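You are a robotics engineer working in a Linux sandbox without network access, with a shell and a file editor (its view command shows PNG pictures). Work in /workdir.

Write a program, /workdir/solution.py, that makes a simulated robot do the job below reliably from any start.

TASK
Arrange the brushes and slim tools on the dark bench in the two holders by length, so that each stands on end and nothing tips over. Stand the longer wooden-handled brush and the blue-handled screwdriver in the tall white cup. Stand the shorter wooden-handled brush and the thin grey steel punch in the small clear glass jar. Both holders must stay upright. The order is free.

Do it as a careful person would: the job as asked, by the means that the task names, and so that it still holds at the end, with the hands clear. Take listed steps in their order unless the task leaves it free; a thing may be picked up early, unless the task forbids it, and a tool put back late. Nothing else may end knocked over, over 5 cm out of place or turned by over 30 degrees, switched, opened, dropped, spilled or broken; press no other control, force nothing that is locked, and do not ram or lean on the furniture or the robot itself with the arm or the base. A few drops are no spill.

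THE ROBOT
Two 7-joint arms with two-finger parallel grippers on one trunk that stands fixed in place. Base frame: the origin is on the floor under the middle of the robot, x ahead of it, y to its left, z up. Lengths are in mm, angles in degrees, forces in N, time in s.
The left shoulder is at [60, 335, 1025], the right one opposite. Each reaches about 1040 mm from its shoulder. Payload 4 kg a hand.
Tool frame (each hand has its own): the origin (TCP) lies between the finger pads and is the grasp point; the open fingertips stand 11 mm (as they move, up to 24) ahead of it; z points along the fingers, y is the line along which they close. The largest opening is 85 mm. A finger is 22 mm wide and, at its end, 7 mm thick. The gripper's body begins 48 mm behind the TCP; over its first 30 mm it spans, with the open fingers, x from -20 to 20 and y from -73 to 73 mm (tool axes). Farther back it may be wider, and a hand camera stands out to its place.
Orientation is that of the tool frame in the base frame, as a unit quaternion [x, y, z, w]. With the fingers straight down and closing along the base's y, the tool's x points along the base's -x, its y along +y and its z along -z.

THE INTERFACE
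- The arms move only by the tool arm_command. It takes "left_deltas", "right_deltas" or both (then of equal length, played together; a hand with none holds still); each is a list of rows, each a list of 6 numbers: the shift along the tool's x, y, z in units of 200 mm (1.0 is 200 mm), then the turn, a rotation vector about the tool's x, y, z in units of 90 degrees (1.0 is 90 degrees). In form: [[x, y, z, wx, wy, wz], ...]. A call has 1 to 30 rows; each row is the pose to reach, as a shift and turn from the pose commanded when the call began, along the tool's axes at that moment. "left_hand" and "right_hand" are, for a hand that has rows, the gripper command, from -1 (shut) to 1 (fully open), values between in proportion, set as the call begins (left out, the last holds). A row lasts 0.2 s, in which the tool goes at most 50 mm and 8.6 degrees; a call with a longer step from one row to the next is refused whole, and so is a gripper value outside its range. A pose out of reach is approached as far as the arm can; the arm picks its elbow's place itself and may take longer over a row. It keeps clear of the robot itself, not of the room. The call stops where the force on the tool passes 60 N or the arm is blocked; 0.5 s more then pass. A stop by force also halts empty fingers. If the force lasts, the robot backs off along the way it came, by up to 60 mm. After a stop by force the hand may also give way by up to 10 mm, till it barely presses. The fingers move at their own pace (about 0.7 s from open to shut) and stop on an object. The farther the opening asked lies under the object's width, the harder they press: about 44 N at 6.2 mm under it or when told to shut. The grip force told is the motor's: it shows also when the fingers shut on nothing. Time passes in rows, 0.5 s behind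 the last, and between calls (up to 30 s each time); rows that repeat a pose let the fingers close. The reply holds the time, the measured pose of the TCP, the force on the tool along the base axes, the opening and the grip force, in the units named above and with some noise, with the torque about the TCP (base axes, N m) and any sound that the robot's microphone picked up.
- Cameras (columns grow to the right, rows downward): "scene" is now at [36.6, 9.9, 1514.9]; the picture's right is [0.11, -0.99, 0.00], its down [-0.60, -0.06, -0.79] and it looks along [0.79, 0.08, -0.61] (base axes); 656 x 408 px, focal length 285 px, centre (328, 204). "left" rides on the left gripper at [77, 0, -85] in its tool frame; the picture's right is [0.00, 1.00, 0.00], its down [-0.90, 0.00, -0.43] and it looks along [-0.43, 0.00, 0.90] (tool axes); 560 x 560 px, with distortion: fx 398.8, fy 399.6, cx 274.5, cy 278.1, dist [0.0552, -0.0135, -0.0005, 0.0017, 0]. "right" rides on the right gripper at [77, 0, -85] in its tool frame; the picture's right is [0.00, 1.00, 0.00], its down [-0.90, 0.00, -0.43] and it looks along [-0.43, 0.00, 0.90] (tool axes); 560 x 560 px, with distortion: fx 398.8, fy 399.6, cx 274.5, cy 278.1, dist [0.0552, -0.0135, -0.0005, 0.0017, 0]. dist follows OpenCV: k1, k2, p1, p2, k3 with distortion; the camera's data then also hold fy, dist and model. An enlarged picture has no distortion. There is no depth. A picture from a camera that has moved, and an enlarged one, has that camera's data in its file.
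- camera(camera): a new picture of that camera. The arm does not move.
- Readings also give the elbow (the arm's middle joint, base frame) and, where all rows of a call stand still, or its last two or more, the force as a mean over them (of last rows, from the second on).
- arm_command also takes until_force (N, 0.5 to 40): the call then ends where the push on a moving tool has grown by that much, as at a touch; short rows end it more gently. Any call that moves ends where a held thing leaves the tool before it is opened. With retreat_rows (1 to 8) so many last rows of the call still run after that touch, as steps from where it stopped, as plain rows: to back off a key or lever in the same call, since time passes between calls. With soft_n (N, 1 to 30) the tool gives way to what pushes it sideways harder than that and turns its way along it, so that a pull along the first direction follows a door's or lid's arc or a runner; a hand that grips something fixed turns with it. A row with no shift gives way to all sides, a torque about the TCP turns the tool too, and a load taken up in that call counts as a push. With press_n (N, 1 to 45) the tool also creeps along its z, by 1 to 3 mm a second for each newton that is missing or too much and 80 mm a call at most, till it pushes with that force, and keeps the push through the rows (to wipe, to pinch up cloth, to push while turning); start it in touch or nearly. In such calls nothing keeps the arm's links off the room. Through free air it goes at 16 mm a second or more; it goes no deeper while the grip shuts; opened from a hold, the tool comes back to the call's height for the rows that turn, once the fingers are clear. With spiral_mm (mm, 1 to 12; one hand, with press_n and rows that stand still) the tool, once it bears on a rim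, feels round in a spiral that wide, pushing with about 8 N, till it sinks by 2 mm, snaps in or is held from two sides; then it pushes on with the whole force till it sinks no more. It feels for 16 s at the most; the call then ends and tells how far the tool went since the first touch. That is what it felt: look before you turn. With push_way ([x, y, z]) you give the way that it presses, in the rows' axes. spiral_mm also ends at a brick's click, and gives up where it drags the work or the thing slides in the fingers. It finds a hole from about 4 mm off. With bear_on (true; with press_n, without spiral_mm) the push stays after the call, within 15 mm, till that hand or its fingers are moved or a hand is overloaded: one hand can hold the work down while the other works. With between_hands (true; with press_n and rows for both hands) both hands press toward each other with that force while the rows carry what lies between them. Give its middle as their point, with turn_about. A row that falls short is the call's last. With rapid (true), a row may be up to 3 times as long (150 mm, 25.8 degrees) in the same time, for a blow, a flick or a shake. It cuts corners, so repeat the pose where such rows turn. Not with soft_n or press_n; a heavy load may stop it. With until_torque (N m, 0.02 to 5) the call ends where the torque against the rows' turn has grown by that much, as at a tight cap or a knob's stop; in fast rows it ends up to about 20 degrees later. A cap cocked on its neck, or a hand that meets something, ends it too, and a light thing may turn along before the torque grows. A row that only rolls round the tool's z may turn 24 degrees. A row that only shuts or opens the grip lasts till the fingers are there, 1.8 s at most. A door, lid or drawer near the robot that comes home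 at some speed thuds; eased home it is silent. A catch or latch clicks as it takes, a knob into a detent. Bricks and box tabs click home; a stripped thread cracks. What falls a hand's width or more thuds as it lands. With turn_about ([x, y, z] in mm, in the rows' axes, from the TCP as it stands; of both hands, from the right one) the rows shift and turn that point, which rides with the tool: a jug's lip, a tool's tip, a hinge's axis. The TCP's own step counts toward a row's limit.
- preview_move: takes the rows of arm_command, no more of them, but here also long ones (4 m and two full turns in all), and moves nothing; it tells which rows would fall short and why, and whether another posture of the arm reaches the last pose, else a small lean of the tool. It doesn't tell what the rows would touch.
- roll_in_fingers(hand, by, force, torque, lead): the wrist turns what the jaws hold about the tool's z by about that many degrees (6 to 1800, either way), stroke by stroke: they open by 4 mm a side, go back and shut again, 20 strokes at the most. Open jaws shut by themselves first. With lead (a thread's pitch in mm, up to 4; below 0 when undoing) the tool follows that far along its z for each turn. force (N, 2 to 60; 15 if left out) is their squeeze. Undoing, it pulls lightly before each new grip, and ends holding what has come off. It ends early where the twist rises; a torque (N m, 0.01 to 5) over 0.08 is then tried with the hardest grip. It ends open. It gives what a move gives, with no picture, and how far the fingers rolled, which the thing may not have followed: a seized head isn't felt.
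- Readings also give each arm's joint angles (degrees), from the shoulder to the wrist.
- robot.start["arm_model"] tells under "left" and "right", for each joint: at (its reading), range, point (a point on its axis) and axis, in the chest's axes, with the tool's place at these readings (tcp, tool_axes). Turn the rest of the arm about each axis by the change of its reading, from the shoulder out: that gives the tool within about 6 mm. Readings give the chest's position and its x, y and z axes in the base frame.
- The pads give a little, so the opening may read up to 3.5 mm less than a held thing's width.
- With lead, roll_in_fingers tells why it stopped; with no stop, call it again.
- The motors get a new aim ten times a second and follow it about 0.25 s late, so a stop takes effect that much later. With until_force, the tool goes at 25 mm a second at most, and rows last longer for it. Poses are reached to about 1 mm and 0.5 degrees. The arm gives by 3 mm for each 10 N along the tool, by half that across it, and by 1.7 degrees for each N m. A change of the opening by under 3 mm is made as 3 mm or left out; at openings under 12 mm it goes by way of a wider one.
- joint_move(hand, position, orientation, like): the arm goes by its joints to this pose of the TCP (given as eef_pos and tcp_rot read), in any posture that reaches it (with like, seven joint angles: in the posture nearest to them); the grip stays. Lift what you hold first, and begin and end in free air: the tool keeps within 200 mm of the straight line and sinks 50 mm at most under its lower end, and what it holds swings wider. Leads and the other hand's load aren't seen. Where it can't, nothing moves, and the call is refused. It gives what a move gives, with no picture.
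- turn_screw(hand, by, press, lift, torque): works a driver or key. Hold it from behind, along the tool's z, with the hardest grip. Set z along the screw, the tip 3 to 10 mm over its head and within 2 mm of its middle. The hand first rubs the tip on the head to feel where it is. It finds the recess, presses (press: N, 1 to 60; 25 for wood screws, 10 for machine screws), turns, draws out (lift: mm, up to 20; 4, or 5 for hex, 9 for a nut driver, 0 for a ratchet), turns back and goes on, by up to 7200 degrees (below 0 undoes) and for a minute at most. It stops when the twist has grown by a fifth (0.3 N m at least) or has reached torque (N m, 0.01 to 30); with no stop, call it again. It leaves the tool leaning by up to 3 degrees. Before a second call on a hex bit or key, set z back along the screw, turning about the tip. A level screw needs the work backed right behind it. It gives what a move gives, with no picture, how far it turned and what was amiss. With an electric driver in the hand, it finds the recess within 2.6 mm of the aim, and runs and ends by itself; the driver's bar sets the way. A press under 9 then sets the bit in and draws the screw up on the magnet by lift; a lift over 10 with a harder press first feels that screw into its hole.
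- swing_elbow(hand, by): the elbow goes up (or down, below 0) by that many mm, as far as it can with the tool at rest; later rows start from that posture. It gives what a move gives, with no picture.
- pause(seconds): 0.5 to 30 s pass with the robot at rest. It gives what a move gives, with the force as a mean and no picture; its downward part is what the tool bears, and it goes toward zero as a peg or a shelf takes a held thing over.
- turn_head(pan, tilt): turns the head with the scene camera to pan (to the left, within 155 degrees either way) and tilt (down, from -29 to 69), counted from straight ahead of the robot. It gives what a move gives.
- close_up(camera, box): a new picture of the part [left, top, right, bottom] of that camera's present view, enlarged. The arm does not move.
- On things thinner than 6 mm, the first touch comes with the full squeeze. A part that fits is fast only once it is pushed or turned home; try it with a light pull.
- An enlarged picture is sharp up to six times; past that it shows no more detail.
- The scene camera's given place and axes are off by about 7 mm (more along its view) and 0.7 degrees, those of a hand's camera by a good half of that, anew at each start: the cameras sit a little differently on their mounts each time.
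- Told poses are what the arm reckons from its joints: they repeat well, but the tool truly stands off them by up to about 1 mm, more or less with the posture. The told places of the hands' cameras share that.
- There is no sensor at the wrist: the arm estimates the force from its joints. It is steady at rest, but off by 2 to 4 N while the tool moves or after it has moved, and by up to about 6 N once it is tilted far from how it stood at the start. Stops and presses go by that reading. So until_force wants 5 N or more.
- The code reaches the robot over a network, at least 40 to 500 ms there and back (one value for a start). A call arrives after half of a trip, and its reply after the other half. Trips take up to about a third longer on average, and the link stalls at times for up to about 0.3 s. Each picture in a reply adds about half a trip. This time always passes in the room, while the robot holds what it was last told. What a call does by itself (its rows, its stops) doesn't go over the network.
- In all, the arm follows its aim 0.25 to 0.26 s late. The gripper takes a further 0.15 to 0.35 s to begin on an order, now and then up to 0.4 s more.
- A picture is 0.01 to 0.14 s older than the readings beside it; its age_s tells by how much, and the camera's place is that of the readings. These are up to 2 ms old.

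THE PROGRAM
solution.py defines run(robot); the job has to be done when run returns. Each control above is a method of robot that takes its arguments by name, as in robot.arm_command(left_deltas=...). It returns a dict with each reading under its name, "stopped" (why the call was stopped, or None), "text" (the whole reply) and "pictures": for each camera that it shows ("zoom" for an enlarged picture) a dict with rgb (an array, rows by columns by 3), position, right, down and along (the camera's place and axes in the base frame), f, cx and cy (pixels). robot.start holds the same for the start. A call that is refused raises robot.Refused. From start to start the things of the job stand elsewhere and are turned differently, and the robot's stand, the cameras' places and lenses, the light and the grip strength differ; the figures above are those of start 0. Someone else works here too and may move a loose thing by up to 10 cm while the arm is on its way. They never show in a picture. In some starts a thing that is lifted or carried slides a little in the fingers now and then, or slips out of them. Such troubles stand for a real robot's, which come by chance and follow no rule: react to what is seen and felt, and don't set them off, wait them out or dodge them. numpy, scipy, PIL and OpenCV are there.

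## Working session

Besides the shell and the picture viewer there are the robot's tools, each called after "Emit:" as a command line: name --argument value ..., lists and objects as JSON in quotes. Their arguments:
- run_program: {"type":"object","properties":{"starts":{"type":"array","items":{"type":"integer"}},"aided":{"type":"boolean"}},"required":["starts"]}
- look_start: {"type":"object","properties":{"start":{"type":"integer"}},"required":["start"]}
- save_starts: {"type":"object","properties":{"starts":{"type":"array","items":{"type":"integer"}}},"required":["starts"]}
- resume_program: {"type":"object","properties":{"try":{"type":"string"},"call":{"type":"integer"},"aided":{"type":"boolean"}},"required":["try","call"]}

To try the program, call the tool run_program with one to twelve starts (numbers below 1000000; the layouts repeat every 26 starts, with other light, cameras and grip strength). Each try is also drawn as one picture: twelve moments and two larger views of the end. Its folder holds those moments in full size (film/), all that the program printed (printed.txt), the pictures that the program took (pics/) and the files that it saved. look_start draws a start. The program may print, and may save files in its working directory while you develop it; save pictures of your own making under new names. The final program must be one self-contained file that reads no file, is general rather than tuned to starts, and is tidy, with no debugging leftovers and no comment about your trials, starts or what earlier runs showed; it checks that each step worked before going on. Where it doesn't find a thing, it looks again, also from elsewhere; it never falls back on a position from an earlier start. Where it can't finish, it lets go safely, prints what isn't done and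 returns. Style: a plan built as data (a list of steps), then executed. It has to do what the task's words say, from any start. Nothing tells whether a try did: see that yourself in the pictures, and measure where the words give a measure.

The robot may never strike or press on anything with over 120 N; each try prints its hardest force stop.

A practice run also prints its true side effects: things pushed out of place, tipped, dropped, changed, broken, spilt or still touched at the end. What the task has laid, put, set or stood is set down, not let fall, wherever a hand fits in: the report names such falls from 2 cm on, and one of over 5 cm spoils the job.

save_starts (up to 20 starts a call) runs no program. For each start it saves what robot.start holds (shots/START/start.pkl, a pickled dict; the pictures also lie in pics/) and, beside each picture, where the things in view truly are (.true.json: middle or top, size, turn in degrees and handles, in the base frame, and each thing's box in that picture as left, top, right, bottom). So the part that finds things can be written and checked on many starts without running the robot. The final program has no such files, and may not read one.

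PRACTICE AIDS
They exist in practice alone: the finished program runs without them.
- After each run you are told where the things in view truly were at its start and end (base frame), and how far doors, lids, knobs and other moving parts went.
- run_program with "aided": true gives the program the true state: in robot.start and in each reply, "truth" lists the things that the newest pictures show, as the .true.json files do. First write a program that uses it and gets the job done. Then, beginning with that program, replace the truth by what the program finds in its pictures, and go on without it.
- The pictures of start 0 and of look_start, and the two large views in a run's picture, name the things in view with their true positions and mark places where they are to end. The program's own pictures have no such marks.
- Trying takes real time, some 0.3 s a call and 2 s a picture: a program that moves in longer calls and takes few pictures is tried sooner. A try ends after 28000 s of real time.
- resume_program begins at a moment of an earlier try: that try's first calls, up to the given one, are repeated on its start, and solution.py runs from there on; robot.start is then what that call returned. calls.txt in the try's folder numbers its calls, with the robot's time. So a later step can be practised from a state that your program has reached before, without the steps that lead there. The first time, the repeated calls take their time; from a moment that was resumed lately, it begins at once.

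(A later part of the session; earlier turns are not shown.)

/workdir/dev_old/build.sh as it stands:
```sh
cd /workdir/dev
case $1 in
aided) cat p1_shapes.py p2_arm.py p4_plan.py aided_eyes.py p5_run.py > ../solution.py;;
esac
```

```bash
cd /workdir; cat dev/build.sh; sh dev/build.sh final; wc -l solution.py
```

```text
cd /workdir/dev
P="p1_shapes.py p2_arm.py p4_plan.py p3_vision.py p35_eyes.py p5_run.py"
cat $P > /tmp/m.py; cat $P p6_dev.py > /tmp/md.py
case $1 in
dev) cp /tmp/md.py ../solution.py;;
final) cp /tmp/m.py ../solution.py;;
esac
1678 solution.py
```

```bash
cd /workdir; sed -n 1,520p solution.py
```

```text
"""Stand two brushes, a screwdriver and a punch on end in a cup and a jar.

Each thing is gripped near one end with the fingers tilted toward its other end (its foot), turned
upright, lowered into its holder until it touches the floor, leant against the rim and let go.
Lengths are in mm, angles in degrees, poses are 4 x 4 matrices in the base frame.
"""
import itertools
from collections import Counter
from copy import copy
from dataclasses import dataclass, field, replace

import cv2
import numpy as np
from scipy.spatial import ConvexHull
from scipy.spatial.transform import Rotation

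BENCH = 860.0
ALONG, ACROSS, UP = np.eye(3)


class Trouble(Exception):
    """A step did not work."""


class Upset(Trouble):
    """Something was touched or has fallen, so that the holders may have shifted."""


class Lost(Trouble):
    """A thing is not to be found anywhere; that counts as several setbacks."""
    weight = 4


# ---------------------------------------------------------------- poses

def unit(v):
    v = np.asarray(v, float)
    return v / np.maximum(np.linalg.norm(v, axis=-1, keepdims=True), 1e-9)


def heading(degrees):
    a = np.radians(degrees)
    return np.stack([np.cos(a), np.sin(a), np.zeros_like(a)], -1)


def bearing(v):
    return np.degrees(np.arctan2(v[..., 1], v[..., 0]))


def pose(rotation=None, position=(0, 0, 0)):
    rotation = np.eye(3) if rotation is None else rotation
    position = np.asarray(position, float)
    T = np.zeros(np.broadcast_shapes(rotation.shape[:-2], position.shape[:-1]) + (4, 4))
    T[..., :3, :3], T[..., :3, 3], T[..., 3, 3] = rotation, position, 1.0
    return T


def turn(axis, degrees):
    """Rotation matrices about an axis."""
    vector = unit(axis) * np.radians(np.asarray(degrees, float))[..., None]
    return Rotation.from_rotvec(vector.reshape(-1, 3)).as_matrix().reshape(vector.shape + (3,))


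def axes(z, x):
    """The rotation whose z is the given one and whose x is nearest to the given one."""
    z = unit(z)
    x = unit(x - z * np.sum(z * x, -1, keepdims=True))
    return np.stack([x, np.cross(z, x), np.broadcast_to(z, x.shape)], -1)


def shifted(T, by):
    return pose(T[..., :3, :3], T[..., :3, 3] + by)


def apply(T, points):
    return points @ np.swapaxes(T[..., :3, :3], -1, -2) + T[..., None, :3, 3]


def gap(A, B):
    """Shift and rotation vector from pose A to pose B, along A's axes."""
    D = np.linalg.inv(A) @ B
    return D[:3, 3], Rotation.from_matrix(D[:3, :3]).as_rotvec(degrees=True)


def apart(A, B):
    """How much two poses differ, in mm; a degree counts as 2 mm."""
    shift, spin = gap(A, B)
    return max(np.linalg.norm(shift), 2 * np.linalg.norm(spin))


def lifted(points, height=0.0):
    """Points (x, y) with a height."""
    return np.concatenate([points, np.full_like(points[..., :1], height)], -1)


def between(A, B, count):
    shift, spin = gap(A, B)
    share = np.linspace(0, 1, count)[:, None]
    return A @ pose(Rotation.from_rotvec(share * spin, degrees=True).as_matrix(), share * shift)


# ---------------------------------------------------------------- the things

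@dataclass
class Part:
    """A convex piece of a thing that is stretched along the thing's x."""
    colour: str
    corners: np.ndarray

    def __post_init__(self):
        self.low, self.high = self.corners.min(0), self.corners.max(0)
        self.faces = ConvexHull(self.corners).equations

    def hides(self, eye, points, margin):
        """Whether this piece, grown by the margin, lies between the eye and each point."""
        start = self.faces[:, :3] @ eye + self.faces[:, 3] - margin
        slope = (points - eye) @ self.faces[:, :3].T
        crossing = -start / np.where(slope == 0, 1e-9, slope)
        return np.where(slope < 0, crossing, 0).max(1) < np.where(slope >= 0, crossing, 1).min(1).clip(max=1)


def block(colour, x0, x1, half_width, z0, z1, chamfer=3.0):
    low, high = np.array([x0, -half_width, z0]), np.array([x1, half_width, z1])
    signs = np.array(list(itertools.product((-1, 1), repeat=3)))
    halves = (high - low) / 2 - chamfer * (1 - np.eye(3))
    return Part(colour, (low + high) / 2 + (halves[:, None] * signs).reshape(-1, 3))


def shank(colour, sides, *stations):
    a = np.arange(sides) * 2 * np.pi / sides
    return Part(colour, np.array([(x, r * np.cos(t), r * np.sin(t)) for x, r in stations for t in a]))


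@dataclass(eq=False)
class Rod:
    """A slim thing; its frame lies in its middle, with x toward the bristles or the tip."""
    name: str
    parts: list
    feet: tuple          # the ends (signs along x) on which it may stand
    grip_at: float       # distance of the grip from the other end
    holds: tuple         # the places along x at which it may be gripped to be laid elsewhere, the best first
    rolls: tuple = (0,)  # the turns about x in which it can lie

    def __post_init__(self):
        self.corners = np.vstack([p.corners for p in self.parts])
        self.length = np.ptp(self.corners[:, 0])
        skin, capsules = [self.corners], []
        for p in self.parts:
            middle, half = (p.low + p.high) / 2, (p.high - p.low) / 2
            rim = p.corners[np.abs(p.corners[:, 0] - middle[0]) < half[0] + 1e-6]
            ring = cv2.convexHull(rim[:, 1:].astype(np.float32))[:, 0]
            for x in np.arange(p.low[0] + 4, p.high[0] - 3, 6.0):
                skin.append(np.column_stack([np.full(len(ring), x), ring]))
            radius = half[2] + 0.7
            along, across = max(half[0] - radius / 2, 0), max(half[1] - half[2], 0)
            for y in {-across, across}:
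                capsules.append((middle + [-along, y, 0], middle + [along, y, 0], radius))
        self.skin = np.vstack(skin)
        self.capsules = np.array([c[:2] for c in capsules])
        self.capsule_radii = np.array([c[2] for c in capsules])
        beads = [(a + (b - a) * s, r) for a, b, r in capsules
                 for s in np.linspace(0, 1, 2 + int(np.linalg.norm(b - a) / 12))]
        self.beads = np.array([[*centre, r] for centre, r in beads])
        body, xs = self.parts[0], np.arange(-self.length / 2 - 15, self.length / 2 + 16, 7.0)
        self.colour, self.width = body.colour, np.ptp(self.corners[:, 1:], axis=0).max()
        self.stations = np.outer(xs, [1, 0, 0]) + [0, 0, (body.low[2] + body.high[2]) / 2]
        painted = np.any([(p.low[0] < xs) & (xs < p.high[0]) for p in self.parts if p.colour == self.colour], 0)
        self.paint = np.where(painted, 1 / painted.sum(), -0.6 / (~painted).sum())

    def resting(self, R, point, height):
        """The pose with this rotation and middle, raised or lowered till its lowest corner is at this height."""
        return pose(R, point * [1, 1, 0] + UP * (height - (R[..., 2, :] @ self.corners.T).min(-1))[..., None])

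    def section(self, station):
        """Corners of the pieces that pads at this place along x would meet."""
        return np.vstack([p.corners for p in self.parts if p.low[0] < station + 6 and p.high[0] > station - 6])

    def lying(self, numbers):
        """Poses on the bench from x, y, yaw and roll."""
        numbers = np.asarray(numbers, float)
        return self.resting(turn(UP, numbers[..., 2]) @ turn(ALONG, numbers[..., 3]), numbers[..., :3], BENCH)


@dataclass
class Holder:
    name: str
    radius: float
    wall: float
    height: float
    floor: float

    def __post_init__(self):
        self.top, self.bore = BENCH + self.height, self.radius - self.wall
        base = self.radius * heading(np.arange(0, 360, 20))
        self.rim = base + UP * self.height
        self.corners = np.vstack([base, self.rim])


ANY_SIDE = (0, 90, 180, 270)
SHORT_BRUSH = Rod("short brush", [block("wood", -65, 65, 6, 0, 12), block("dark", 43, 65, 8, -12, 0),
                                  block("wood", -61, -41, 6, -12, 0)], (1, -1), 17, (0, -51, 52), ANY_SIDE)
LONG_BRUSH = Rod("long brush", [block("wood", -100, 100, 11, 2, 15), block("brass", 25, 95, 9, -15, 2),
                                block("wood", -94, -75, 10, -15, 2)], (1, -1), 24, (0, -85, 76), ANY_SIDE)
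PUNCH = Rod("punch", [shank("dark", 6, (-70, 5), (-68, 6), (20, 6)), shank("steel", 6, (20, 1.5), (70, 1.5))],
            (1,), 28, (-25, -55, 5))
SCREWDRIVER = Rod("screwdriver", [shank("blue", 6, (-90, 7), (-88, 10), (-80, 14), (-70, 14)),
                                  shank("dark", 6, (-70, 14), (-40, 14)),
                                  shank("blue", 6, (-40, 14), (-20, 14), (-5, 10)),
                                  shank("blue", 6, (-5, 10), (10, 12)),
                                  shank("steel", 6, (10, 3), (90, 3))], (1,), 21, (-55, -72, -30))
CUP = Holder("cup", 45.0, 3.2, 150.0, 4.5)
JAR = Holder("jar", 27.0, 2.0, 90.0, 4.2)
SIX_SIDED = (PUNCH, SCREWDRIVER)
RODS = {r.name: r for r in (LONG_BRUSH, SHORT_BRUSH, SCREWDRIVER, PUNCH)}
HOLDERS = {h.name: h for h in (CUP, JAR)}
THINGS = {**HOLDERS, **RODS}
TASKS = ((SHORT_BRUSH, JAR), (PUNCH, JAR), (LONG_BRUSH, CUP), (SCREWDRIVER, CUP))


# ---------------------------------------------------------------- the arms

HANDS = ("left", "right")
SHOULDER = {"left": np.array([60.0, 335.0, 1025.0]), "right": np.array([60.0, -335.0, 1025.0])}
SIGNS = {"left": np.array([-1, 1, 1, 1, 1, 1, 1]), "right": np.array([1, 1, -1, 1, -1, 1, -1])}
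LINKS = (420.8, 314.4, 309.5)
JOINT_LOW = np.array([-168, -118, -168, 16, -168, -110, -168])
JOINT_HIGH = np.array([168, 118, 168, 139, 168, 110, 168])
SWIVELS = np.radians(np.arange(-50, 51, 10))
FLANGE = np.diag([-1.0, -1.0, 1.0])
FULL_OPENING = 85.0
PAD_HALF_WIDTH = 11.0


def forward(hand, joints):
    """Tool pose, elbow and wrist for joint angles."""
    q = joints * SIGNS[hand]
    R, point, points = np.eye(3), SHOULDER[hand], []
    for i in range(7):
        R = R @ turn((0, 1, 0) if i % 2 else UP, q[..., i])
        if i % 2:
            point = point + LINKS[i // 2] * R[..., 2]
            points.append(point)
    return pose(R @ FLANGE, point), points[0], points[1]


def wrapped(degrees):
    return (degrees + 180) % 360 - 180


def zyz(R):
    """Both sets of z-y-z angles of rotations."""
    tilt = np.arccos(np.clip(R[..., 2, 2], -1, 1))
    first = np.degrees(np.stack([np.arctan2(R[..., 1, 2], R[..., 0, 2]), tilt,
                                 np.arctan2(R[..., 2, 1], -R[..., 2, 0])], -1))
    return first, wrapped(first * [1, -1, 1] + [180, 0, 180])


def postures(hand, T):
    """Joint angles for tool poses, by swivel and wrist flip, with their strain (inf: no posture), elbows, wrists."""
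    R = T[..., None, :3, :3]
    wrist = T[..., None, :3, 3] - LINKS[2] * R[..., 2]
    span = np.linalg.norm(wrist - SHOULDER[hand], axis=-1, keepdims=True)
    line = (wrist - SHOULDER[hand]) / span
    rise = unit(UP - line * line[..., 2:])
    ahead = (span ** 2 + LINKS[0] ** 2 - LINKS[1] ** 2) / (2 * span)
    out = np.sqrt(np.maximum(LINKS[0] ** 2 - ahead ** 2, 1.0))
    elbow = SHOULDER[hand] + ahead * line + out * (np.cos(SWIVELS)[:, None] * rise
                                                   + np.sin(SWIVELS)[:, None] * np.cross(line, rise))
    upper, fore = unit(elbow - SHOULDER[hand]), unit(wrist - elbow)
    hinge = unit(np.cross(upper, fore))
    bend = np.degrees(np.arccos(np.clip(np.sum(upper * fore, -1, keepdims=True), -1, 1)))
    one, other = zyz(np.stack([np.cross(hinge, upper), hinge, upper], -1))
    shoulder = np.where(np.abs(one[..., 2:]) <= 90, one, other)
    flips = zyz(np.stack([np.cross(hinge, fore), hinge, fore], -2) @ R @ FLANGE)
    q = np.concatenate([np.concatenate([shoulder, bend, flip], -1) for flip in flips], -2) * SIGNS[hand]
    room = np.minimum(q - JOINT_LOW, JOINT_HIGH - q)
    strain = (np.sum(np.maximum(1 - room / 25, 0) ** 2, -1) + 2 * np.maximum(1 - np.abs(q[..., 5]) / 25, 0)
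              + np.tile(SWIVELS, 2) ** 2)
    elbow = np.concatenate([elbow, elbow], -2)
    return q, np.where(room.min(-1) >= 0, strain, np.inf), elbow, np.broadcast_to(wrist, elbow.shape)


def fingertip(opening):
    """How far the fingertips stand ahead of the TCP."""
    return np.sqrt(57.2 ** 2 - (opening / 2 - 6) ** 2) - 33


def finger_beads(opening):
    """Balls (x, y, z, radius) in the tool frame that cover the fingers."""
    tip, y = fingertip(opening), opening / 2
    pad = [(x, y + 3.5, tip - back, 4.5) for x in (-7, 0, 7) for back in (4, 11, 19, 27, 35)]
    backing = [(0, y + 7, tip - back, 7.5) for back in (13, 23, 33)]
    beads = np.array(pad + backing)
    return np.vstack([beads, beads * [1, -1, 1, 1]])


def body_beads(opening):
    """Balls in the tool frame that cover the rest of the hand, its cameras and the wrist."""
    share = np.linspace(0, 1, 4)[:, None]
    tip, y = fingertip(opening), opening / 2
    outer = (1 - share) * [0, y + 22, tip - 52, 14] + share * [0, 54 + y / 6, -72 - y / 2.5, 14]
    inner = (1 - share) * [0, y + 6, tip - 48, 16] + share * [0, 14, -84, 21]
    side = np.vstack([outer, inner, [(0, 24, -90, 22), (58, 30, -155, 22)]])
    middle = [(0, 0, -68, 20), (80, 0, -101, 22), (55, 0, -116, 10), (58, 0, -155, 22)]
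    barrel = [(0, 0, z, 43) for z in range(-128, -250, -28)] + [(0, 0, -275, 52), (0, 0, -310, 55)]
    return np.vstack([side, side * [1, -1, 1, 1], middle, barrel])


def link_beads(hand, elbow, wrist):
    share = np.linspace(0, 1, 6)[:, None]
    elbow, wrist = elbow[..., None, :], wrist[..., None, :]
    centres = np.concatenate([elbow + share * (wrist - elbow), elbow + 0.6 * share * (SHOULDER[hand] - elbow)], -2)
    return centres, np.full(12, 58.0)


def segment_distance(points, a, b):
    share = np.clip((points - a) @ (b - a) / max((b - a) @ (b - a), 1e-9), 0, 1)
    return np.linalg.norm(points - a - share[..., None] * (b - a), axis=-1)


@dataclass
class Load:
    """What a hand holds: the thing, its pose in the tool frame, the end to go down and where along x it is gripped."""
    rod: Rod
    grip: np.ndarray
    foot: int
    station: float

    def __post_init__(self):
        self.width = np.ptp(self.rod.section(self.station)[:, 1:] @ self.grip[1, 1:3])

    def beads(self):
        return np.column_stack([apply(self.grip, self.rod.beads[:, :3]), self.rod.beads[:, 3]])

    def foot_point(self):
        return apply(self.grip, self.foot * self.rod.length / 2 * ALONG[None])[0]

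    def as_wide_as(self, opening):
        """This load or, if the opening says so, a brush the other way round or a six-sided tool by its flats."""
        if self.rod in SIX_SIDED:
            twin = replace(self, grip=self.grip @ pose(turn(ALONG, 30)))
        else:
            half_turn = pose(turn(np.cross(ALONG, self.grip[1, :3]), 180))
            twin = Load(self.rod, self.grip @ half_turn, -self.foot, -self.station)
        return twin if abs(twin.width - opening) < abs(self.width - opening) - 0.3 else self


SHARP, LOOSE, VAGUE = 2.0, 12.0, 25.0  # how far a place may be off: seen from near, just let go, otherwise
BERTH = 100.0  # a holder is passed at this distance or above its top, since someone else may have moved it


@dataclass
class World:
    """Where things are believed to be."""
    places: dict = field(default_factory=dict)   # name: pose (a holder's frame is the middle of its base)
    doubt: dict = field(default_factory=dict)    # name: how far the place may be off
    inside: dict = field(default_factory=dict)   # name of a rod: name of the holder it stands in
    limbs: dict = field(default_factory=dict)    # hand: its shoulder, elbow, wrist and TCP
    bench: object = None

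    def contents(self, name):
        return [rod for rod, holder in self.inside.items() if holder == name and rod in self.places]

    def is_sharp(self, *names):
        return all(self.doubt.get(name) == SHARP for name in names)

    def put(self, name, T, doubt):
        """Note a thing's place on the bench; what stands in it goes along."""
        for rod in self.contents(name):
            shift = T[:3, 3] - self.places[name][:3, 3]
            self.places[rod] = shifted(self.places[rod], shift)
            if np.linalg.norm(shift) > LOOSE:
                self.doubt[rod] = LOOSE
        self.places[name], self.doubt[name] = T, doubt
        self.inside.pop(name, None)

    def let_go(self, load, tool, doubt):
        """Note where a load ends when it leaves the fingers: in a holder under its foot, or else on the bench."""
        name, T, foot = load.rod.name, tool @ load.grip, apply(tool, load.foot_point()[None])[0]
        for holder in HOLDERS.values():
            if holder.name in self.places and np.linalg.norm((foot - self.places[holder.name][:3, 3])[:2]) < holder.bore:
                self.put(name, load.rod.resting(T[:3, :3], T[:3, 3], BENCH + holder.floor), doubt)
                self.inside[name] = holder.name
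                return
        self.put(name, load.rod.lying([*T[:2, 3], bearing(T[:3, 0]), 0]), doubt)

    def without(self, *names):
        return replace(self, places={n: T for n, T in self.places.items() if n not in names})

    def clearance(self, centres, radii):
        """Least distance of sets of balls (last axis but one) to the things."""
        least = np.full(centres.shape[:-1], 1000.0)
        for name, T in self.places.items():
            if name in HOLDERS:
                h = HOLDERS[name]
                across = np.linalg.norm(centres[..., :2] - T[:2, 3], axis=-1) - h.radius + h.wall / 2
                distance = np.hypot(across, np.maximum(centres[..., 2] - h.top + h.wall / 2, 0)) - h.wall / 2
            else:
                rod = RODS[name]
                distance = np.min([segment_distance(centres, *apply(T, ends)) - r
                                   for ends, r in zip(rod.capsules, rod.capsule_radii)], 0)
            least = np.minimum(least, distance - self.doubt.get(name, 0))
        return (least - radii).min(-1)

    def clear_of(self, poses, beads):
        """Least distance to the things of balls that ride along these poses."""
        return self.clearance(apply(poses, beads[:, :3]), beads[:, 3]).min()

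    def berth(self, centres, radii):
        """Least distance to the space round the holders that is better kept clear of."""
        least = np.full(centres.shape[:-1], 1000.0)
        for name in self.places.keys() & HOLDERS.keys():
            h = HOLDERS[name]
            top = BENCH + max([h.height] + [h.floor + RODS[rod].length for rod in self.contents(name)])
            across = np.linalg.norm(centres[..., :2] - self.places[name][:2, 3], axis=-1) - h.radius - BERTH
            least = np.minimum(least, np.maximum(across, centres[..., 2] - top))
        return (least - radii).min(-1)

    def peril(self, points):
        """From 0 to 1: how readily a thing that falls from these points would leave the bench or hit a holder."""
        leeway = self.bench.inset(points).clip(0)
        for name in self.places.keys() & HOLDERS.keys():
            leeway = np.minimum(leeway, np.linalg.norm(points[..., :2] - self.places[name][:2, 3], axis=-1) + 60)
        return np.exp(-leeway / (0.4 * (points[..., 2] - BENCH).clip(0) + 10))

    def room(self, centres, radii):
        """Least distance to the things, the bench top, the wall behind it and the robot's trunk and head."""
        trunk = segment_distance(centres, np.array([-20.0, 0, 800]), np.array([-20.0, 0, 1520])) - 130
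        fixed = np.minimum(centres[..., 2] - BENCH, trunk)
        if self.bench:
            fixed = np.minimum(fixed, self.bench.to_wall(centres))
        return np.minimum((fixed - radii).min(-1), self.clearance(centres, radii))

    def off_the_robot(self, hand, centres, radii):
        """Least distance to a hand's own shoulder and to the other arm."""
        distances = [np.linalg.norm(centres - SHOULDER[hand], axis=-1)]
        for other in self.limbs.keys() - {hand}:
            distances += [segment_distance(centres, a, b) for a, b in itertools.pairwise(self.limbs[other])]
        return (np.min(distances, 0) - 90 - radii).min(-1)


def hand_beads(opening, load=None):
    if load:
        return np.vstack([finger_beads(load.width), body_beads(load.width), load.beads()])
    return np.vstack([finger_beads(opening), body_beads(opening)])


def crowding(distance, wanted):
    return 2 * np.maximum(1 - distance / wanted, 0) ** 2


def best_posture(hand, poses, world, near=None):
    """The easiest posture that serves a run of close poses: its cost and its joint angles at the first."""
    q, strain, elbow, wrist = postures(hand, np.asarray(poses))
    cost = strain.max(0)
    if not np.isfinite(cost).any():
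        return np.inf, None
    if len(q) > 1:
        jump = np.abs(np.diff(q, axis=0)).max((0, 2))
        cost = np.where(jump < 40, cost + jump / 40, np.inf)
    room = world.room(*link_beads(hand, elbow, wrist)).min(0)
    cost = np.where(room > 25, cost + 2 * crowding(room, 110), np.inf)
    if near is not None:
        change = np.abs(q[0] - near)
        cost = cost + change @ [1, 1, 0.5, 1, 0.6, 1, 0.5] / 250 + (change[:, 4] / 200) ** 2
    best = int(np.argmin(cost))
    return cost[best], q[0, best]


def arm_room(hand, joints, beads, world):
    """The room that the hand has, the room that the links have, and the hand's berth."""
    T, elbow, wrist = forward(hand, joints)
    balls = apply(T, beads[:, :3]), beads[:, 3]
    return np.stack([np.minimum(world.room(*balls), world.off_the_robot(hand, *balls)),
                     world.room(*link_beads(hand, elbow, wrist)), world.berth(*balls)], -1)


# Margins for the three kinds of room, and how fast they have to grow away from the ends of a way; the widest first.
WIDTHS = (((30, 30, 10), (0.15, 0.15, 0.6)), ((30, 30, 0), (0.15, 0.15, 0.1)),
          ((30, 30, -np.inf), 0.15), ((12, 12, -np.inf), 0.02))


def route(hand, start, goal, opening, load, world, margin, widening):
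    """Joint angles to pass through, or None; away from its ends, the way has to widen to the margin."""
    ends, beads = np.array([start, goal]), hand_beads(opening, load)
    at_ends = arm_room(hand, ends, beads, world) - 3
    end_points = forward(hand, ends)[0][:, :3, 3]

    def from_ends(joints):
        return np.linalg.norm(forward(hand, joints)[0][:, None, :3, 3] - end_points, axis=-1)

    def roomy(joints):
        needed = np.minimum(margin, (at_ends + np.multiply(widening, from_ends(joints)[..., None])).min(1))
        return np.all(arm_room(hand, joints, beads, world) >= needed, -1)

    def free(a, b):
        return roomy(np.linspace(a, b, 3 + int(np.abs(b - a).sum() / 3))).all()

    def raised(joints, height):
        T = forward(hand, joints)[0]
        homeward = unit((SHOULDER[hand] - T[:3, 3]) * [1, 1, 0])
        for back in (0, 0.5, 1):
            q, strain = postures(hand, shifted(T, height * (UP + back * homeward)))[:2]
            change = np.where(np.isfinite(strain), np.abs(q - joints).sum(-1), np.inf)
            if change.min() < 60 + height / 2:
                return q[np.argmin(change)]
        return joints + np.array([0, -1, 0, 0, 0, 0, 0]) * height / 10 * np.cos(np.radians(joints[2]))

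    def exits(end):
        return [q for q in [end] + [raised(end, height) for height in (40, 90, 150, 220, 300)] if free(end, q)]

    def effort(ways):
        """Long ways count against themselves, and so do those that take a load where it had better not fall."""
        joints = np.linspace(ways[:, :-1], ways[:, 1:], 6, axis=2).reshape(len(ways), 24, 7)
        points = (forward(hand, joints)[0] @ (load.grip if load else pose()))[..., :3, 3]
        steps = np.linalg.norm(np.diff(points, axis=1), axis=-1) + np.linalg.norm(np.diff(joints, axis=1), axis=-1)
        return np.sum(steps * (1 + 20 * world.peril(points[:, 1:]) if load else 1), 1)

    if not load and free(start, goal):
        return [goal]
```

```bash
cd /workdir; sed -n 520,900p solution.py
```

```text
        return [goal]
    plain = np.array([(start, a, a, b, goal) for a, b in itertools.product(exits(start), exits(goal))])
    if not len(plain):
        return None
    chance = np.random.default_rng(0)
    bent = chance.choice(plain, 800)
    bent[:, 2] += chance.random((800, 7)) * (bent[:, 3] - bent[:, 1]) + chance.normal(0, 15, (800, 7))
    bent[:, 2] = np.clip(bent[:, 2], JOINT_LOW, JOINT_HIGH)
    bent = bent[roomy(bent[:, 2]) & (from_ends(bent[:, 2]).sum(-1) < from_ends(ends).max() + 600)]
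    ways = np.vstack([plain, bent[np.argsort(effort(bent))[:150]]])
    for way in ways[np.argsort(effort(ways) + 300 * (np.arange(len(ways)) >= len(plain)))]:
        if free(way[2], way[3]) and free(way[1], way[2]):
            return [b for a, b in itertools.pairwise(way) if np.any(a != b)]
    return None


# ---------------------------------------------------------------- planning

TILTS = (35, 27, 43, 18, 10)
CAMERA_IN_TOOL = pose(axes([-0.431, 0, 0.902], np.array([0.0, 1, 0])), [77, 0, -85])


@dataclass(frozen=True)
class Style:
    """How a lying thing is taken: fingers tilted toward the foot, and turned off its length by skew."""
    hand: str
    foot: int
    tilt: float
    skew: float = 0.0
    hold: float = None  # for a thing that is only to be laid elsewhere: where along x it is gripped

    def kind(self):
        return self.hand, self.foot, self.tilt, self.hold


@dataclass
class Grip:
    style: Style
    high: np.ndarray
    near: np.ndarray
    at: np.ndarray
    joints: np.ndarray
    opening: float
    load: Load
    cost: float


@dataclass
class Insertion:
    approach: np.ndarray
    hover: np.ndarray
    deep: np.ndarray
    rest: np.ndarray
    away: np.ndarray
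    joints: np.ndarray
    cost: float
    slack: float


@dataclass
class Laying:
    high: np.ndarray
    at: np.ndarray
    joints: np.ndarray
    cost: float
    useful: bool


def nominal_load(rod, lying, style):
    """The tool pose that grips a lying thing square to its length, and the load that results."""
    station = -style.foot * (rod.length / 2 - rod.grip_at) if style.hold is None else style.hold
    ahead = style.foot * unit(lying[:3, 0] * [1, 1, 0])
    across = np.cross(UP, ahead)
    sideways = rod.section(station) @ lying[:3, :3].T @ across
    point = apply(lying, np.array([[station, 0, 0]]))[0] + across * (sideways.max() + sideways.min()) / 2
    width, sine, cosine = np.ptp(sideways), np.sin(np.radians(style.tilt)), np.cos(np.radians(style.tilt))
    R = axes(sine * ahead - cosine * UP, ahead)
    lowest = BENCH + (1.0 if rod is PUNCH else 3.0)
    height = lowest + fingertip(width) * cosine + PAD_HALF_WIDTH * abs(sine)
    T = pose(R, point - R[:, 2] * (height - point[2]) / cosine)
    return T, point, Load(rod, np.linalg.inv(T) @ lying, style.foot, station)


def plan_grip(rod, lying, style, world, near=None):
    """The way to a grip in this style, or None."""
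    others = world.without(rod.name)
    square, point, load = nominal_load(rod, lying, style)
    at = pose(None, point) @ pose(turn(UP, style.skew)) @ pose(None, -point) @ square
    skew = np.radians(abs(style.skew))
    opening = load.width / np.cos(skew) + 24 * np.tan(skew) + 18
    homeward = unit((SHOULDER[style.hand] - at[:3, 3]) * [1, 1, 0])
    for back in (0.0, 0.4, 0.8):
        slope = UP + back * homeward
        poses = [shifted(at, h * slope) for h in (130, 85)] + [shifted(at, 40 * (UP + back * homeward / 2)), at]
        cost, joints = best_posture(style.hand, poses, others, near)
        if joints is None:
            continue
        path = np.concatenate([between(a, b, 4) for a, b in zip(poses, poses[1:])])
        room = min(others.clear_of(path, hand_beads(opening)), others.clear_of(path, hand_beads(load.width)),
                   others.clear_of(path[:1], hand_beads(FULL_OPENING)))
        if room > 3 and others.clear_of(path, load.beads()) > min(others.clear_of(lying, rod.beads) - 2, 5):
            cost += crowding(room, 30) + crowding(room, BERTH) / 4 + back + abs(style.skew) / 15
            return Grip(style, poses[0], poses[2], at, joints, opening, load, cost)
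    return None


def plan_lift(hand, joints, load, grip, world):
    """Where to lift a load: away from the bench's edges and the holders, as far as there is room for that."""
    def drawback(end):
        return world.peril((end @ load.grip)[:3, 3]) + apart(end, grip.high) / 2000

    beads, ends = hand_beads(0, load), shifted(grip.high, lifted(grid(np.zeros(2), 100, 33)))
    for end in sorted((end for end in ends if drawback(end) < drawback(grip.high)), key=drawback):
        poses = between(grip.near, end, 6)
        balls, posture = (apply(poses, beads[:, :3]), beads[:, 3]), best_posture(hand, poses, world, joints)[1]
        room, berth = world.room(*balls), world.berth(*balls)
        if (posture is not None and np.abs(posture - joints).max() < 25
                and room.min() >= min(room[0], 30) and berth.min() >= min(berth[0], 0)):
            return end
    return grip.high


def standing(load, facing, spot, height, lean=0.0, toward=UP):
    """Tool pose that faces this way and holds the load on end over a spot, its lowest point at this height."""
    in_tool = axes(-load.foot * load.grip[:3, 0], UP)
    R = turn(np.cross(UP, toward), lean) @ axes(UP, heading(facing)) @ in_tool.T
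    foot = R @ load.foot_point()
    lowest = (apply(load.grip, load.rod.corners) @ R[2]).min()
    return pose(R, (np.asarray(spot) - foot) * [1, 1, 0] + UP * (height - lowest))


def plan_insertion(hand, load, holder, world, near=None, thorough=True):
    """The best way to stand the load in the holder, or None."""
    others = world.without(load.rod.name)
    contents = others.contents(holder.name)
    vessel = World({n: world.places[n] for n in [holder.name] + contents})
    around = others.without(holder.name, *contents)
    centre, floor = world.places[holder.name][:3, 3], BENCH + holder.floor
    skin = apply(load.grip, load.rod.skin)
    body = hand_beads(load.width + 10)

    def hand_room(poses):
        return vessel.clearance(apply(poses, body[:, :3]), body[:, 3])

    def course(facing, spot):
        hover, deep = standing(load, facing, spot, holder.top + 15), standing(load, facing, spot, floor + 8)
        return [shifted(hover, -45 * heading(facing))] + list(between(hover, deep, 5))

    def leaning(facing, spot):
        """The pose nearest to the wall in which the load leans outward; the first thing leans to a side."""
        toward = unit(spot - centre) if contents else max(heading(facing + np.array([90, -90])), key=centre.dot)
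        for lean in (5, 2.5, 0) if contents else (10, 8, 0):
            slide = np.arange(-14, 30, 0.5)[:, None] * toward
            poses = standing(load, facing, spot + slide, floor, lean, toward)
            fits = (vessel.clearance(apply(poses, skin), 0) > 2) & (hand_room(poses) > 1.5)
            fits &= np.linalg.norm((spot + slide - centre)[:, :2], axis=1) < holder.bore
            if fits.any():
                return poses[np.flatnonzero(fits)[-1]]
        return standing(load, facing, spot, floor)

    def freest_spot(facing):
        drops = np.linspace(0, holder.height - holder.floor, 4)[:, None] * UP
        sweep = (apply(standing(load, facing, np.zeros(3), floor), skin[::2]) + drops[:, None]).reshape(-1, 3)
        spot, reach = centre, holder.bore - 4
        for _ in range(3):
            spots = spot + lifted(np.array(list(itertools.product(np.linspace(-reach, reach, 7), repeat=2))))
            spots = spots[np.linalg.norm(spots - centre, axis=1) < holder.bore]
            slack = np.minimum(vessel.clearance(sweep + spots[:, None] * [1, 1, 0], 0),
                               hand_room(standing(load, facing, spots, floor)) + 5)
            spot, reach = spots[np.argmax(slack)], reach / 3
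        return spot, slack.max()

    radial = bearing(centre - SHOULDER[hand])
    options = []
    for facing in radial + np.array([0, 8, -8, 16, -16, 25, -25, 35, -35, 50, -50, 65, -65, 85, -85]):
        poses = course(facing, centre)
        cost, joints = best_posture(hand, poses, others, near)
        if joints is not None:
            room = around.clear_of(np.array(poses), hand_beads(0, load))
            tops = [apply(world.places[n], RODS[n].corners) for n in contents]
            behind = sum(max(0.5 - unit((c[np.argmax(c[:, 2])] - centre) * [1, 1, 0]) @ heading(facing), 0) for c in tops)
            if room > 6:
                options.append((cost + crowding(room, 40) + 2 * behind, facing))
    best = None
    for cost, facing in sorted(options)[:5 if thorough else 3]:
        if best and (cost > best.cost or not thorough):
            break
        spot, slack = freest_spot(facing)
        if slack < 2:
            continue
        poses, rest = course(facing, spot), leaning(facing, spot)
        away = shifted(rest, -70 * rest[:3, 2] + 10 * UP)
        joints = best_posture(hand, poses + [rest, away], others, near)[1]
        path = np.array(poses + [rest, away])
        if joints is None or around.clear_of(path, body) < 5 or vessel.clear_of(path, body) < 0:
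            continue
        cost += crowding(slack, 9)
        if not best or cost < best.cost:
            best = Insertion(poses[0], poses[1], poses[-1], rest, away, joints, cost, slack)
    return best


def insertion_costs(rod, lying, holder, world):
    """For each style of grip from which the thing could be stood in the holder, what that costs."""
    costs, on_its_side = {}, rod is LONG_BRUSH and abs(lying[2, 2]) < 0.5
    firmest = max(TILTS) if on_its_side else TILTS[0]
    for hand, foot, tilt in itertools.product(HANDS, rod.feet, TILTS):
        style = Style(hand, foot, tilt)
        way = plan_insertion(hand, nominal_load(rod, lying, style)[2], holder, world, thorough=False)
        if way:
            costs[style] = way.cost + abs(tilt - firmest) / (12 if rod is PUNCH or on_its_side else 20)
    return costs


def plan_direct(rod, lying, costs, world, skews=(0, 12, -12)):
    """The best grip from which the thing can go straight to its holder, or None."""
    best = None
    for style, cost in sorted(costs.items(), key=lambda item: item[1]):
        for skew in skews:
            if best and cost + abs(skew) / 15 > best.cost:
                break
            grip = plan_grip(rod, lying, replace(style, skew=skew), world)
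            if grip and (not best or grip.cost + cost < best.cost):
                grip.cost += cost
                best = grip
    return best


def plan_laying(hand, load, world, costs, start):
    """The best way to lay the load down near a pose, if possible so that it can go to its holder from there."""
    rod, others = load.rod, world.without(load.rod.name)
    length = load.grip[:3, 0]
    attitude = axes(unit(-UP + length * length[2]), length).T @ load.grip[:3, :3]
    roll = np.degrees(np.arctan2(attitude[2, 1], attitude[1, 1]))
    easiest = dict(sorted(costs.items(), key=lambda item: item[1])[:5])
    beads = np.vstack([hand_beads(load.width + 16), load.beads()])
    options = np.array([(*spot, yaw, roll) for spot in world.bench.spots(50, 60) for yaw in range(0, 360, 30)])
    options = options[world.bench.is_bare(apply(rod.lying(options), rod.stations)).all(1)]
    efforts = (np.linalg.norm(options[:, :2] - start[:2, 3], axis=1) / 250
               + np.abs(wrapped(options[:, 2] - bearing(start[:3, 0]))) / 180)
    found = []
    for i in np.argsort(efforts)[:700]:
        lying = rod.lying(options[i])
        at = lying @ np.linalg.inv(load.grip)
        poses = np.array([shifted(at, h * UP) for h in (70, 35, 0)])
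        cost, joints = best_posture(hand, poses, others)
        if joints is None or (room := others.clear_of(poses, beads)) < 25:
            continue
        cost += crowding(room, BERTH)
        onward = plan_direct(rod, lying, easiest, others, skews=(0,))
        found.append(Laying(poses[0], at, joints, efforts[i] + cost + (onward.cost if onward else 50), bool(onward)))
        if sum(laying.useful for laying in found) >= 20:
            break
    return min(found, key=lambda laying: laying.cost, default=None)


def plan_relay(rod, lying, costs, world, tried):
    """A grip by which the thing can be laid where a direct grip is possible, or None."""
    def drawback(grip):
        style = grip.style
        return grip.cost + ((style.tilt - 20) / 35) ** 2 + (style.hold != rod.holds[0]) + 2 * tried[style.kind()]

    styles = itertools.product(HANDS, (1, -1), range(-30, 61, 15), range(-45, 46, 15), rod.holds)
    grips = filter(None, (plan_grip(rod, lying, Style(*values), world) for values in styles))
    for grip in sorted(grips, key=drawback)[:8]:
        laying = plan_laying(grip.style.hand, grip.load, world, costs, lying)
        if laying and laying.useful:
            return grip
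    return None


FROM_ABOVE = list(itertools.product((88, 72, 58, 45), (230, 290, 380)))  # elevations and distances of the camera
PAST_A_LOAD = list(itertools.product((50, 38, 62), (240, 300, 380)))
FROM_AFAR = list(itertools.product((88, 70, 55, 42), (450, 550)))


def plan_looks(hand, target, size, world, near, load, stances):
    """Costs, tool poses, joint angles and lines of sight with which the hand's camera sees a ball of this size."""
    radial = bearing(target - SHOULDER[hand])
    beads = hand_beads(FULL_OPENING, load)
    in_the_way = World({n: T for n, T in world.places.items() if np.linalg.norm((T[:3, 3] - target)[:2]) > size})
    for (elevation, distance), swing, aside, spin in itertools.product(
            stances, (0, 25, -25, 55, -55), (-19, 19) if load else (0,), (1, -1)):
        ray = np.cos(np.radians(elevation)) * heading(radial + swing) - np.sin(np.radians(elevation)) * UP
        R = axes(ray, spin * heading(radial + swing - 90)) @ turn(ACROSS, aside) @ turn(ALONG, -8)
        T = pose(R, target - distance * ray) @ np.linalg.inv(CAMERA_IN_TOOL)
        cost, joints = best_posture(hand, [T], world, near)
        balls = apply(T, beads[:, :3]), beads[:, 3]
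        if joints is None or world.room(*balls) < 30:
            continue
        cost += np.clip((10 - world.berth(*balls)) / 10, 0, 3)
        sight = target + np.r_[np.linspace(-distance, -size - 20, 12), (BENCH - target[2]) / ray[2]][:, None] * ray
        cost += 2 * crowding(in_the_way.clearance(sight, 0), size + 10)
        cost += abs(stances[0][0] - elevation) / 40 + (distance - stances[0][1]) / 150
        if load:
            cost += 2 * world.peril((T @ load.grip)[:3, 3])
        yield cost, T, joints, distance * ray


# ---------------------------------------------------------------- matching shapes to pictures

OPPONENTS = np.array([[1 / 3, 1, 0], [1 / 3, -1, 1], [1 / 3, 0, -1]], np.float32)  # brightness, red, yellow
TINTS = {"wood": lambda light, warmth: 0.6 * light + 3.0 * warmth,
         "blue": lambda light, warmth: -1.2 * warmth,
         "dark": lambda light, warmth: -2.2 * light - 2.8 * np.abs(warmth)}


def camera_pose(picture):
    return pose(np.column_stack([picture[name] for name in ("right", "down", "along")]), picture["position"])


class View:
    """A picture with its camera, and maps of its edges and colours."""

    def __init__(self, picture, shift=0.0):
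        self.origin, self.axes = picture["position"] + np.asarray(shift), camera_pose(picture)[:3, :3].T
        self.focal = np.array([picture["f"], picture.get("fy", picture["f"])])
        self.centre = np.array([picture["cx"], picture["cy"]]) - 0.5
        self.dist = picture.get("dist", np.zeros(5))
        self.colours = cv2.GaussianBlur(np.log(picture["rgb"].astype(np.float32) + 10) @ OPPONENTS, (0, 0), 1.0)
        self.open = np.ones(self.colours.shape[:2], np.float32)
        dy, dx = np.gradient(self.colours, axis=(0, 1))
        grain = np.median(dx ** 2 + dy ** 2, axis=(0, 1)) + 1e-6
        xx, yy, xy = ((a * b / grain).sum(-1) for a, b in ((dx, dx), (dy, dy), (dx, dy)))
        self.edges = np.dstack([yy - xx, -2 * xy]) / (cv2.dilate(xx + yy, np.ones((5, 5))) + 20)[..., None]
        self.blurred = {}

    def project(self, points):
        p = ((points - self.origin) @ self.axes.T).astype(np.float32)
        x, y = (np.clip(p[..., i] / np.maximum(p[..., 2], 1), -2, 2) for i in (0, 1))
        if self.dist.any():
            k1, k2, p1, p2, _ = self.dist.tolist()
            r2 = np.minimum(x * x + y * y, 1.5)
            scale = 1 + r2 * (k1 + k2 * r2) + 2 * p1 * y + 2 * p2 * x
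            x, y = x * scale + p2 * r2, y * scale + p1 * r2
        return np.stack([x, y], -1) * self.focal.astype(np.float32) + self.centre.astype(np.float32)

    def scale(self, point):
        """Pixels for each mm at a point."""
        return self.focal[0] / max((point - self.origin) @ self.axes[2], 50)

    def covered(self, points, margin=1):
        """A map that is 1 within the hull of these points."""
        mask = np.zeros_like(self.open)
        if np.any((points - self.origin) @ self.axes[2] > 10):
            hull = cv2.convexHull(self.project(points).round().astype(np.int32))
            cv2.polylines(cv2.fillConvexPoly(mask, hull, 1), [hull], True, 1, 2 * margin)
        return mask

    def hide(self, mask):
        self.open, self.blurred = self.open * (mask < 0.5), {}

    def hide_thing(self, thing, T, margin):
        """Hide a holder or a rod at this pose, and so many mm round it."""
        for piece in thing.parts if thing.name in RODS else [thing]:
            self.hide(self.covered(apply(T, piece.corners), 1 + int(margin * self.scale(T[:3, 3]))))

    def sample(self, image, pixels):
        flat = pixels.reshape(-1, 2)
        padded = np.pad(flat, ((0, 1024 - len(flat) % 1024), (0, 0))).reshape(-1, 1024, 2)
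        values = cv2.remap(image, padded, None, cv2.INTER_LINEAR).reshape((-1,) + image.shape[2:])
        return values[:len(flat)].reshape(pixels.shape[:-1] + image.shape[2:])

    def sees(self, points):
        return self.sample(self.open, self.project(points)) > 0.5

    def tint(self, rod, near):
        """From 0 to 1: where stripes of a thing's width, at the distance of this point, stand out in its colour."""
        width = rod.width * self.scale(near)
        stripes = TINTS[rod.colour](self.colours[..., 0], self.colours[..., 1] + self.colours[..., 2])
        for operation, size in ((cv2.MORPH_TOPHAT, 1.7 * width + 4), (cv2.MORPH_CLOSE, 0.8 * width * (rod is PUNCH))):
            stripes = cv2.morphologyEx(stripes, operation, np.ones((int(size) | 1,) * 2))
        if rod is SHORT_BRUSH:  # a gaudy yellow handle is not wood
            stripes *= cv2.erode(np.uint8(self.colours[..., 2] < 0.95), np.ones((int(30 * self.scale(near)) | 1,) * 2))
        return cv2.GaussianBlur(np.clip(1.4 * stripes - 0.4, 0, 1), (0, 0), width / 9) * self.open

    def plain(self, points, reach):
        """A map that is 0 within reach of all that is brighter or more colourful than the bench at these points."""
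        reach *= self.scale(points.mean(0))
        excess = self.colours - np.median(self.sample(self.colours, self.project(points)), 0)
        plain = (excess[..., 0] < 0.5) & (np.linalg.norm(excess[..., 1:], axis=-1) < 0.35)
```

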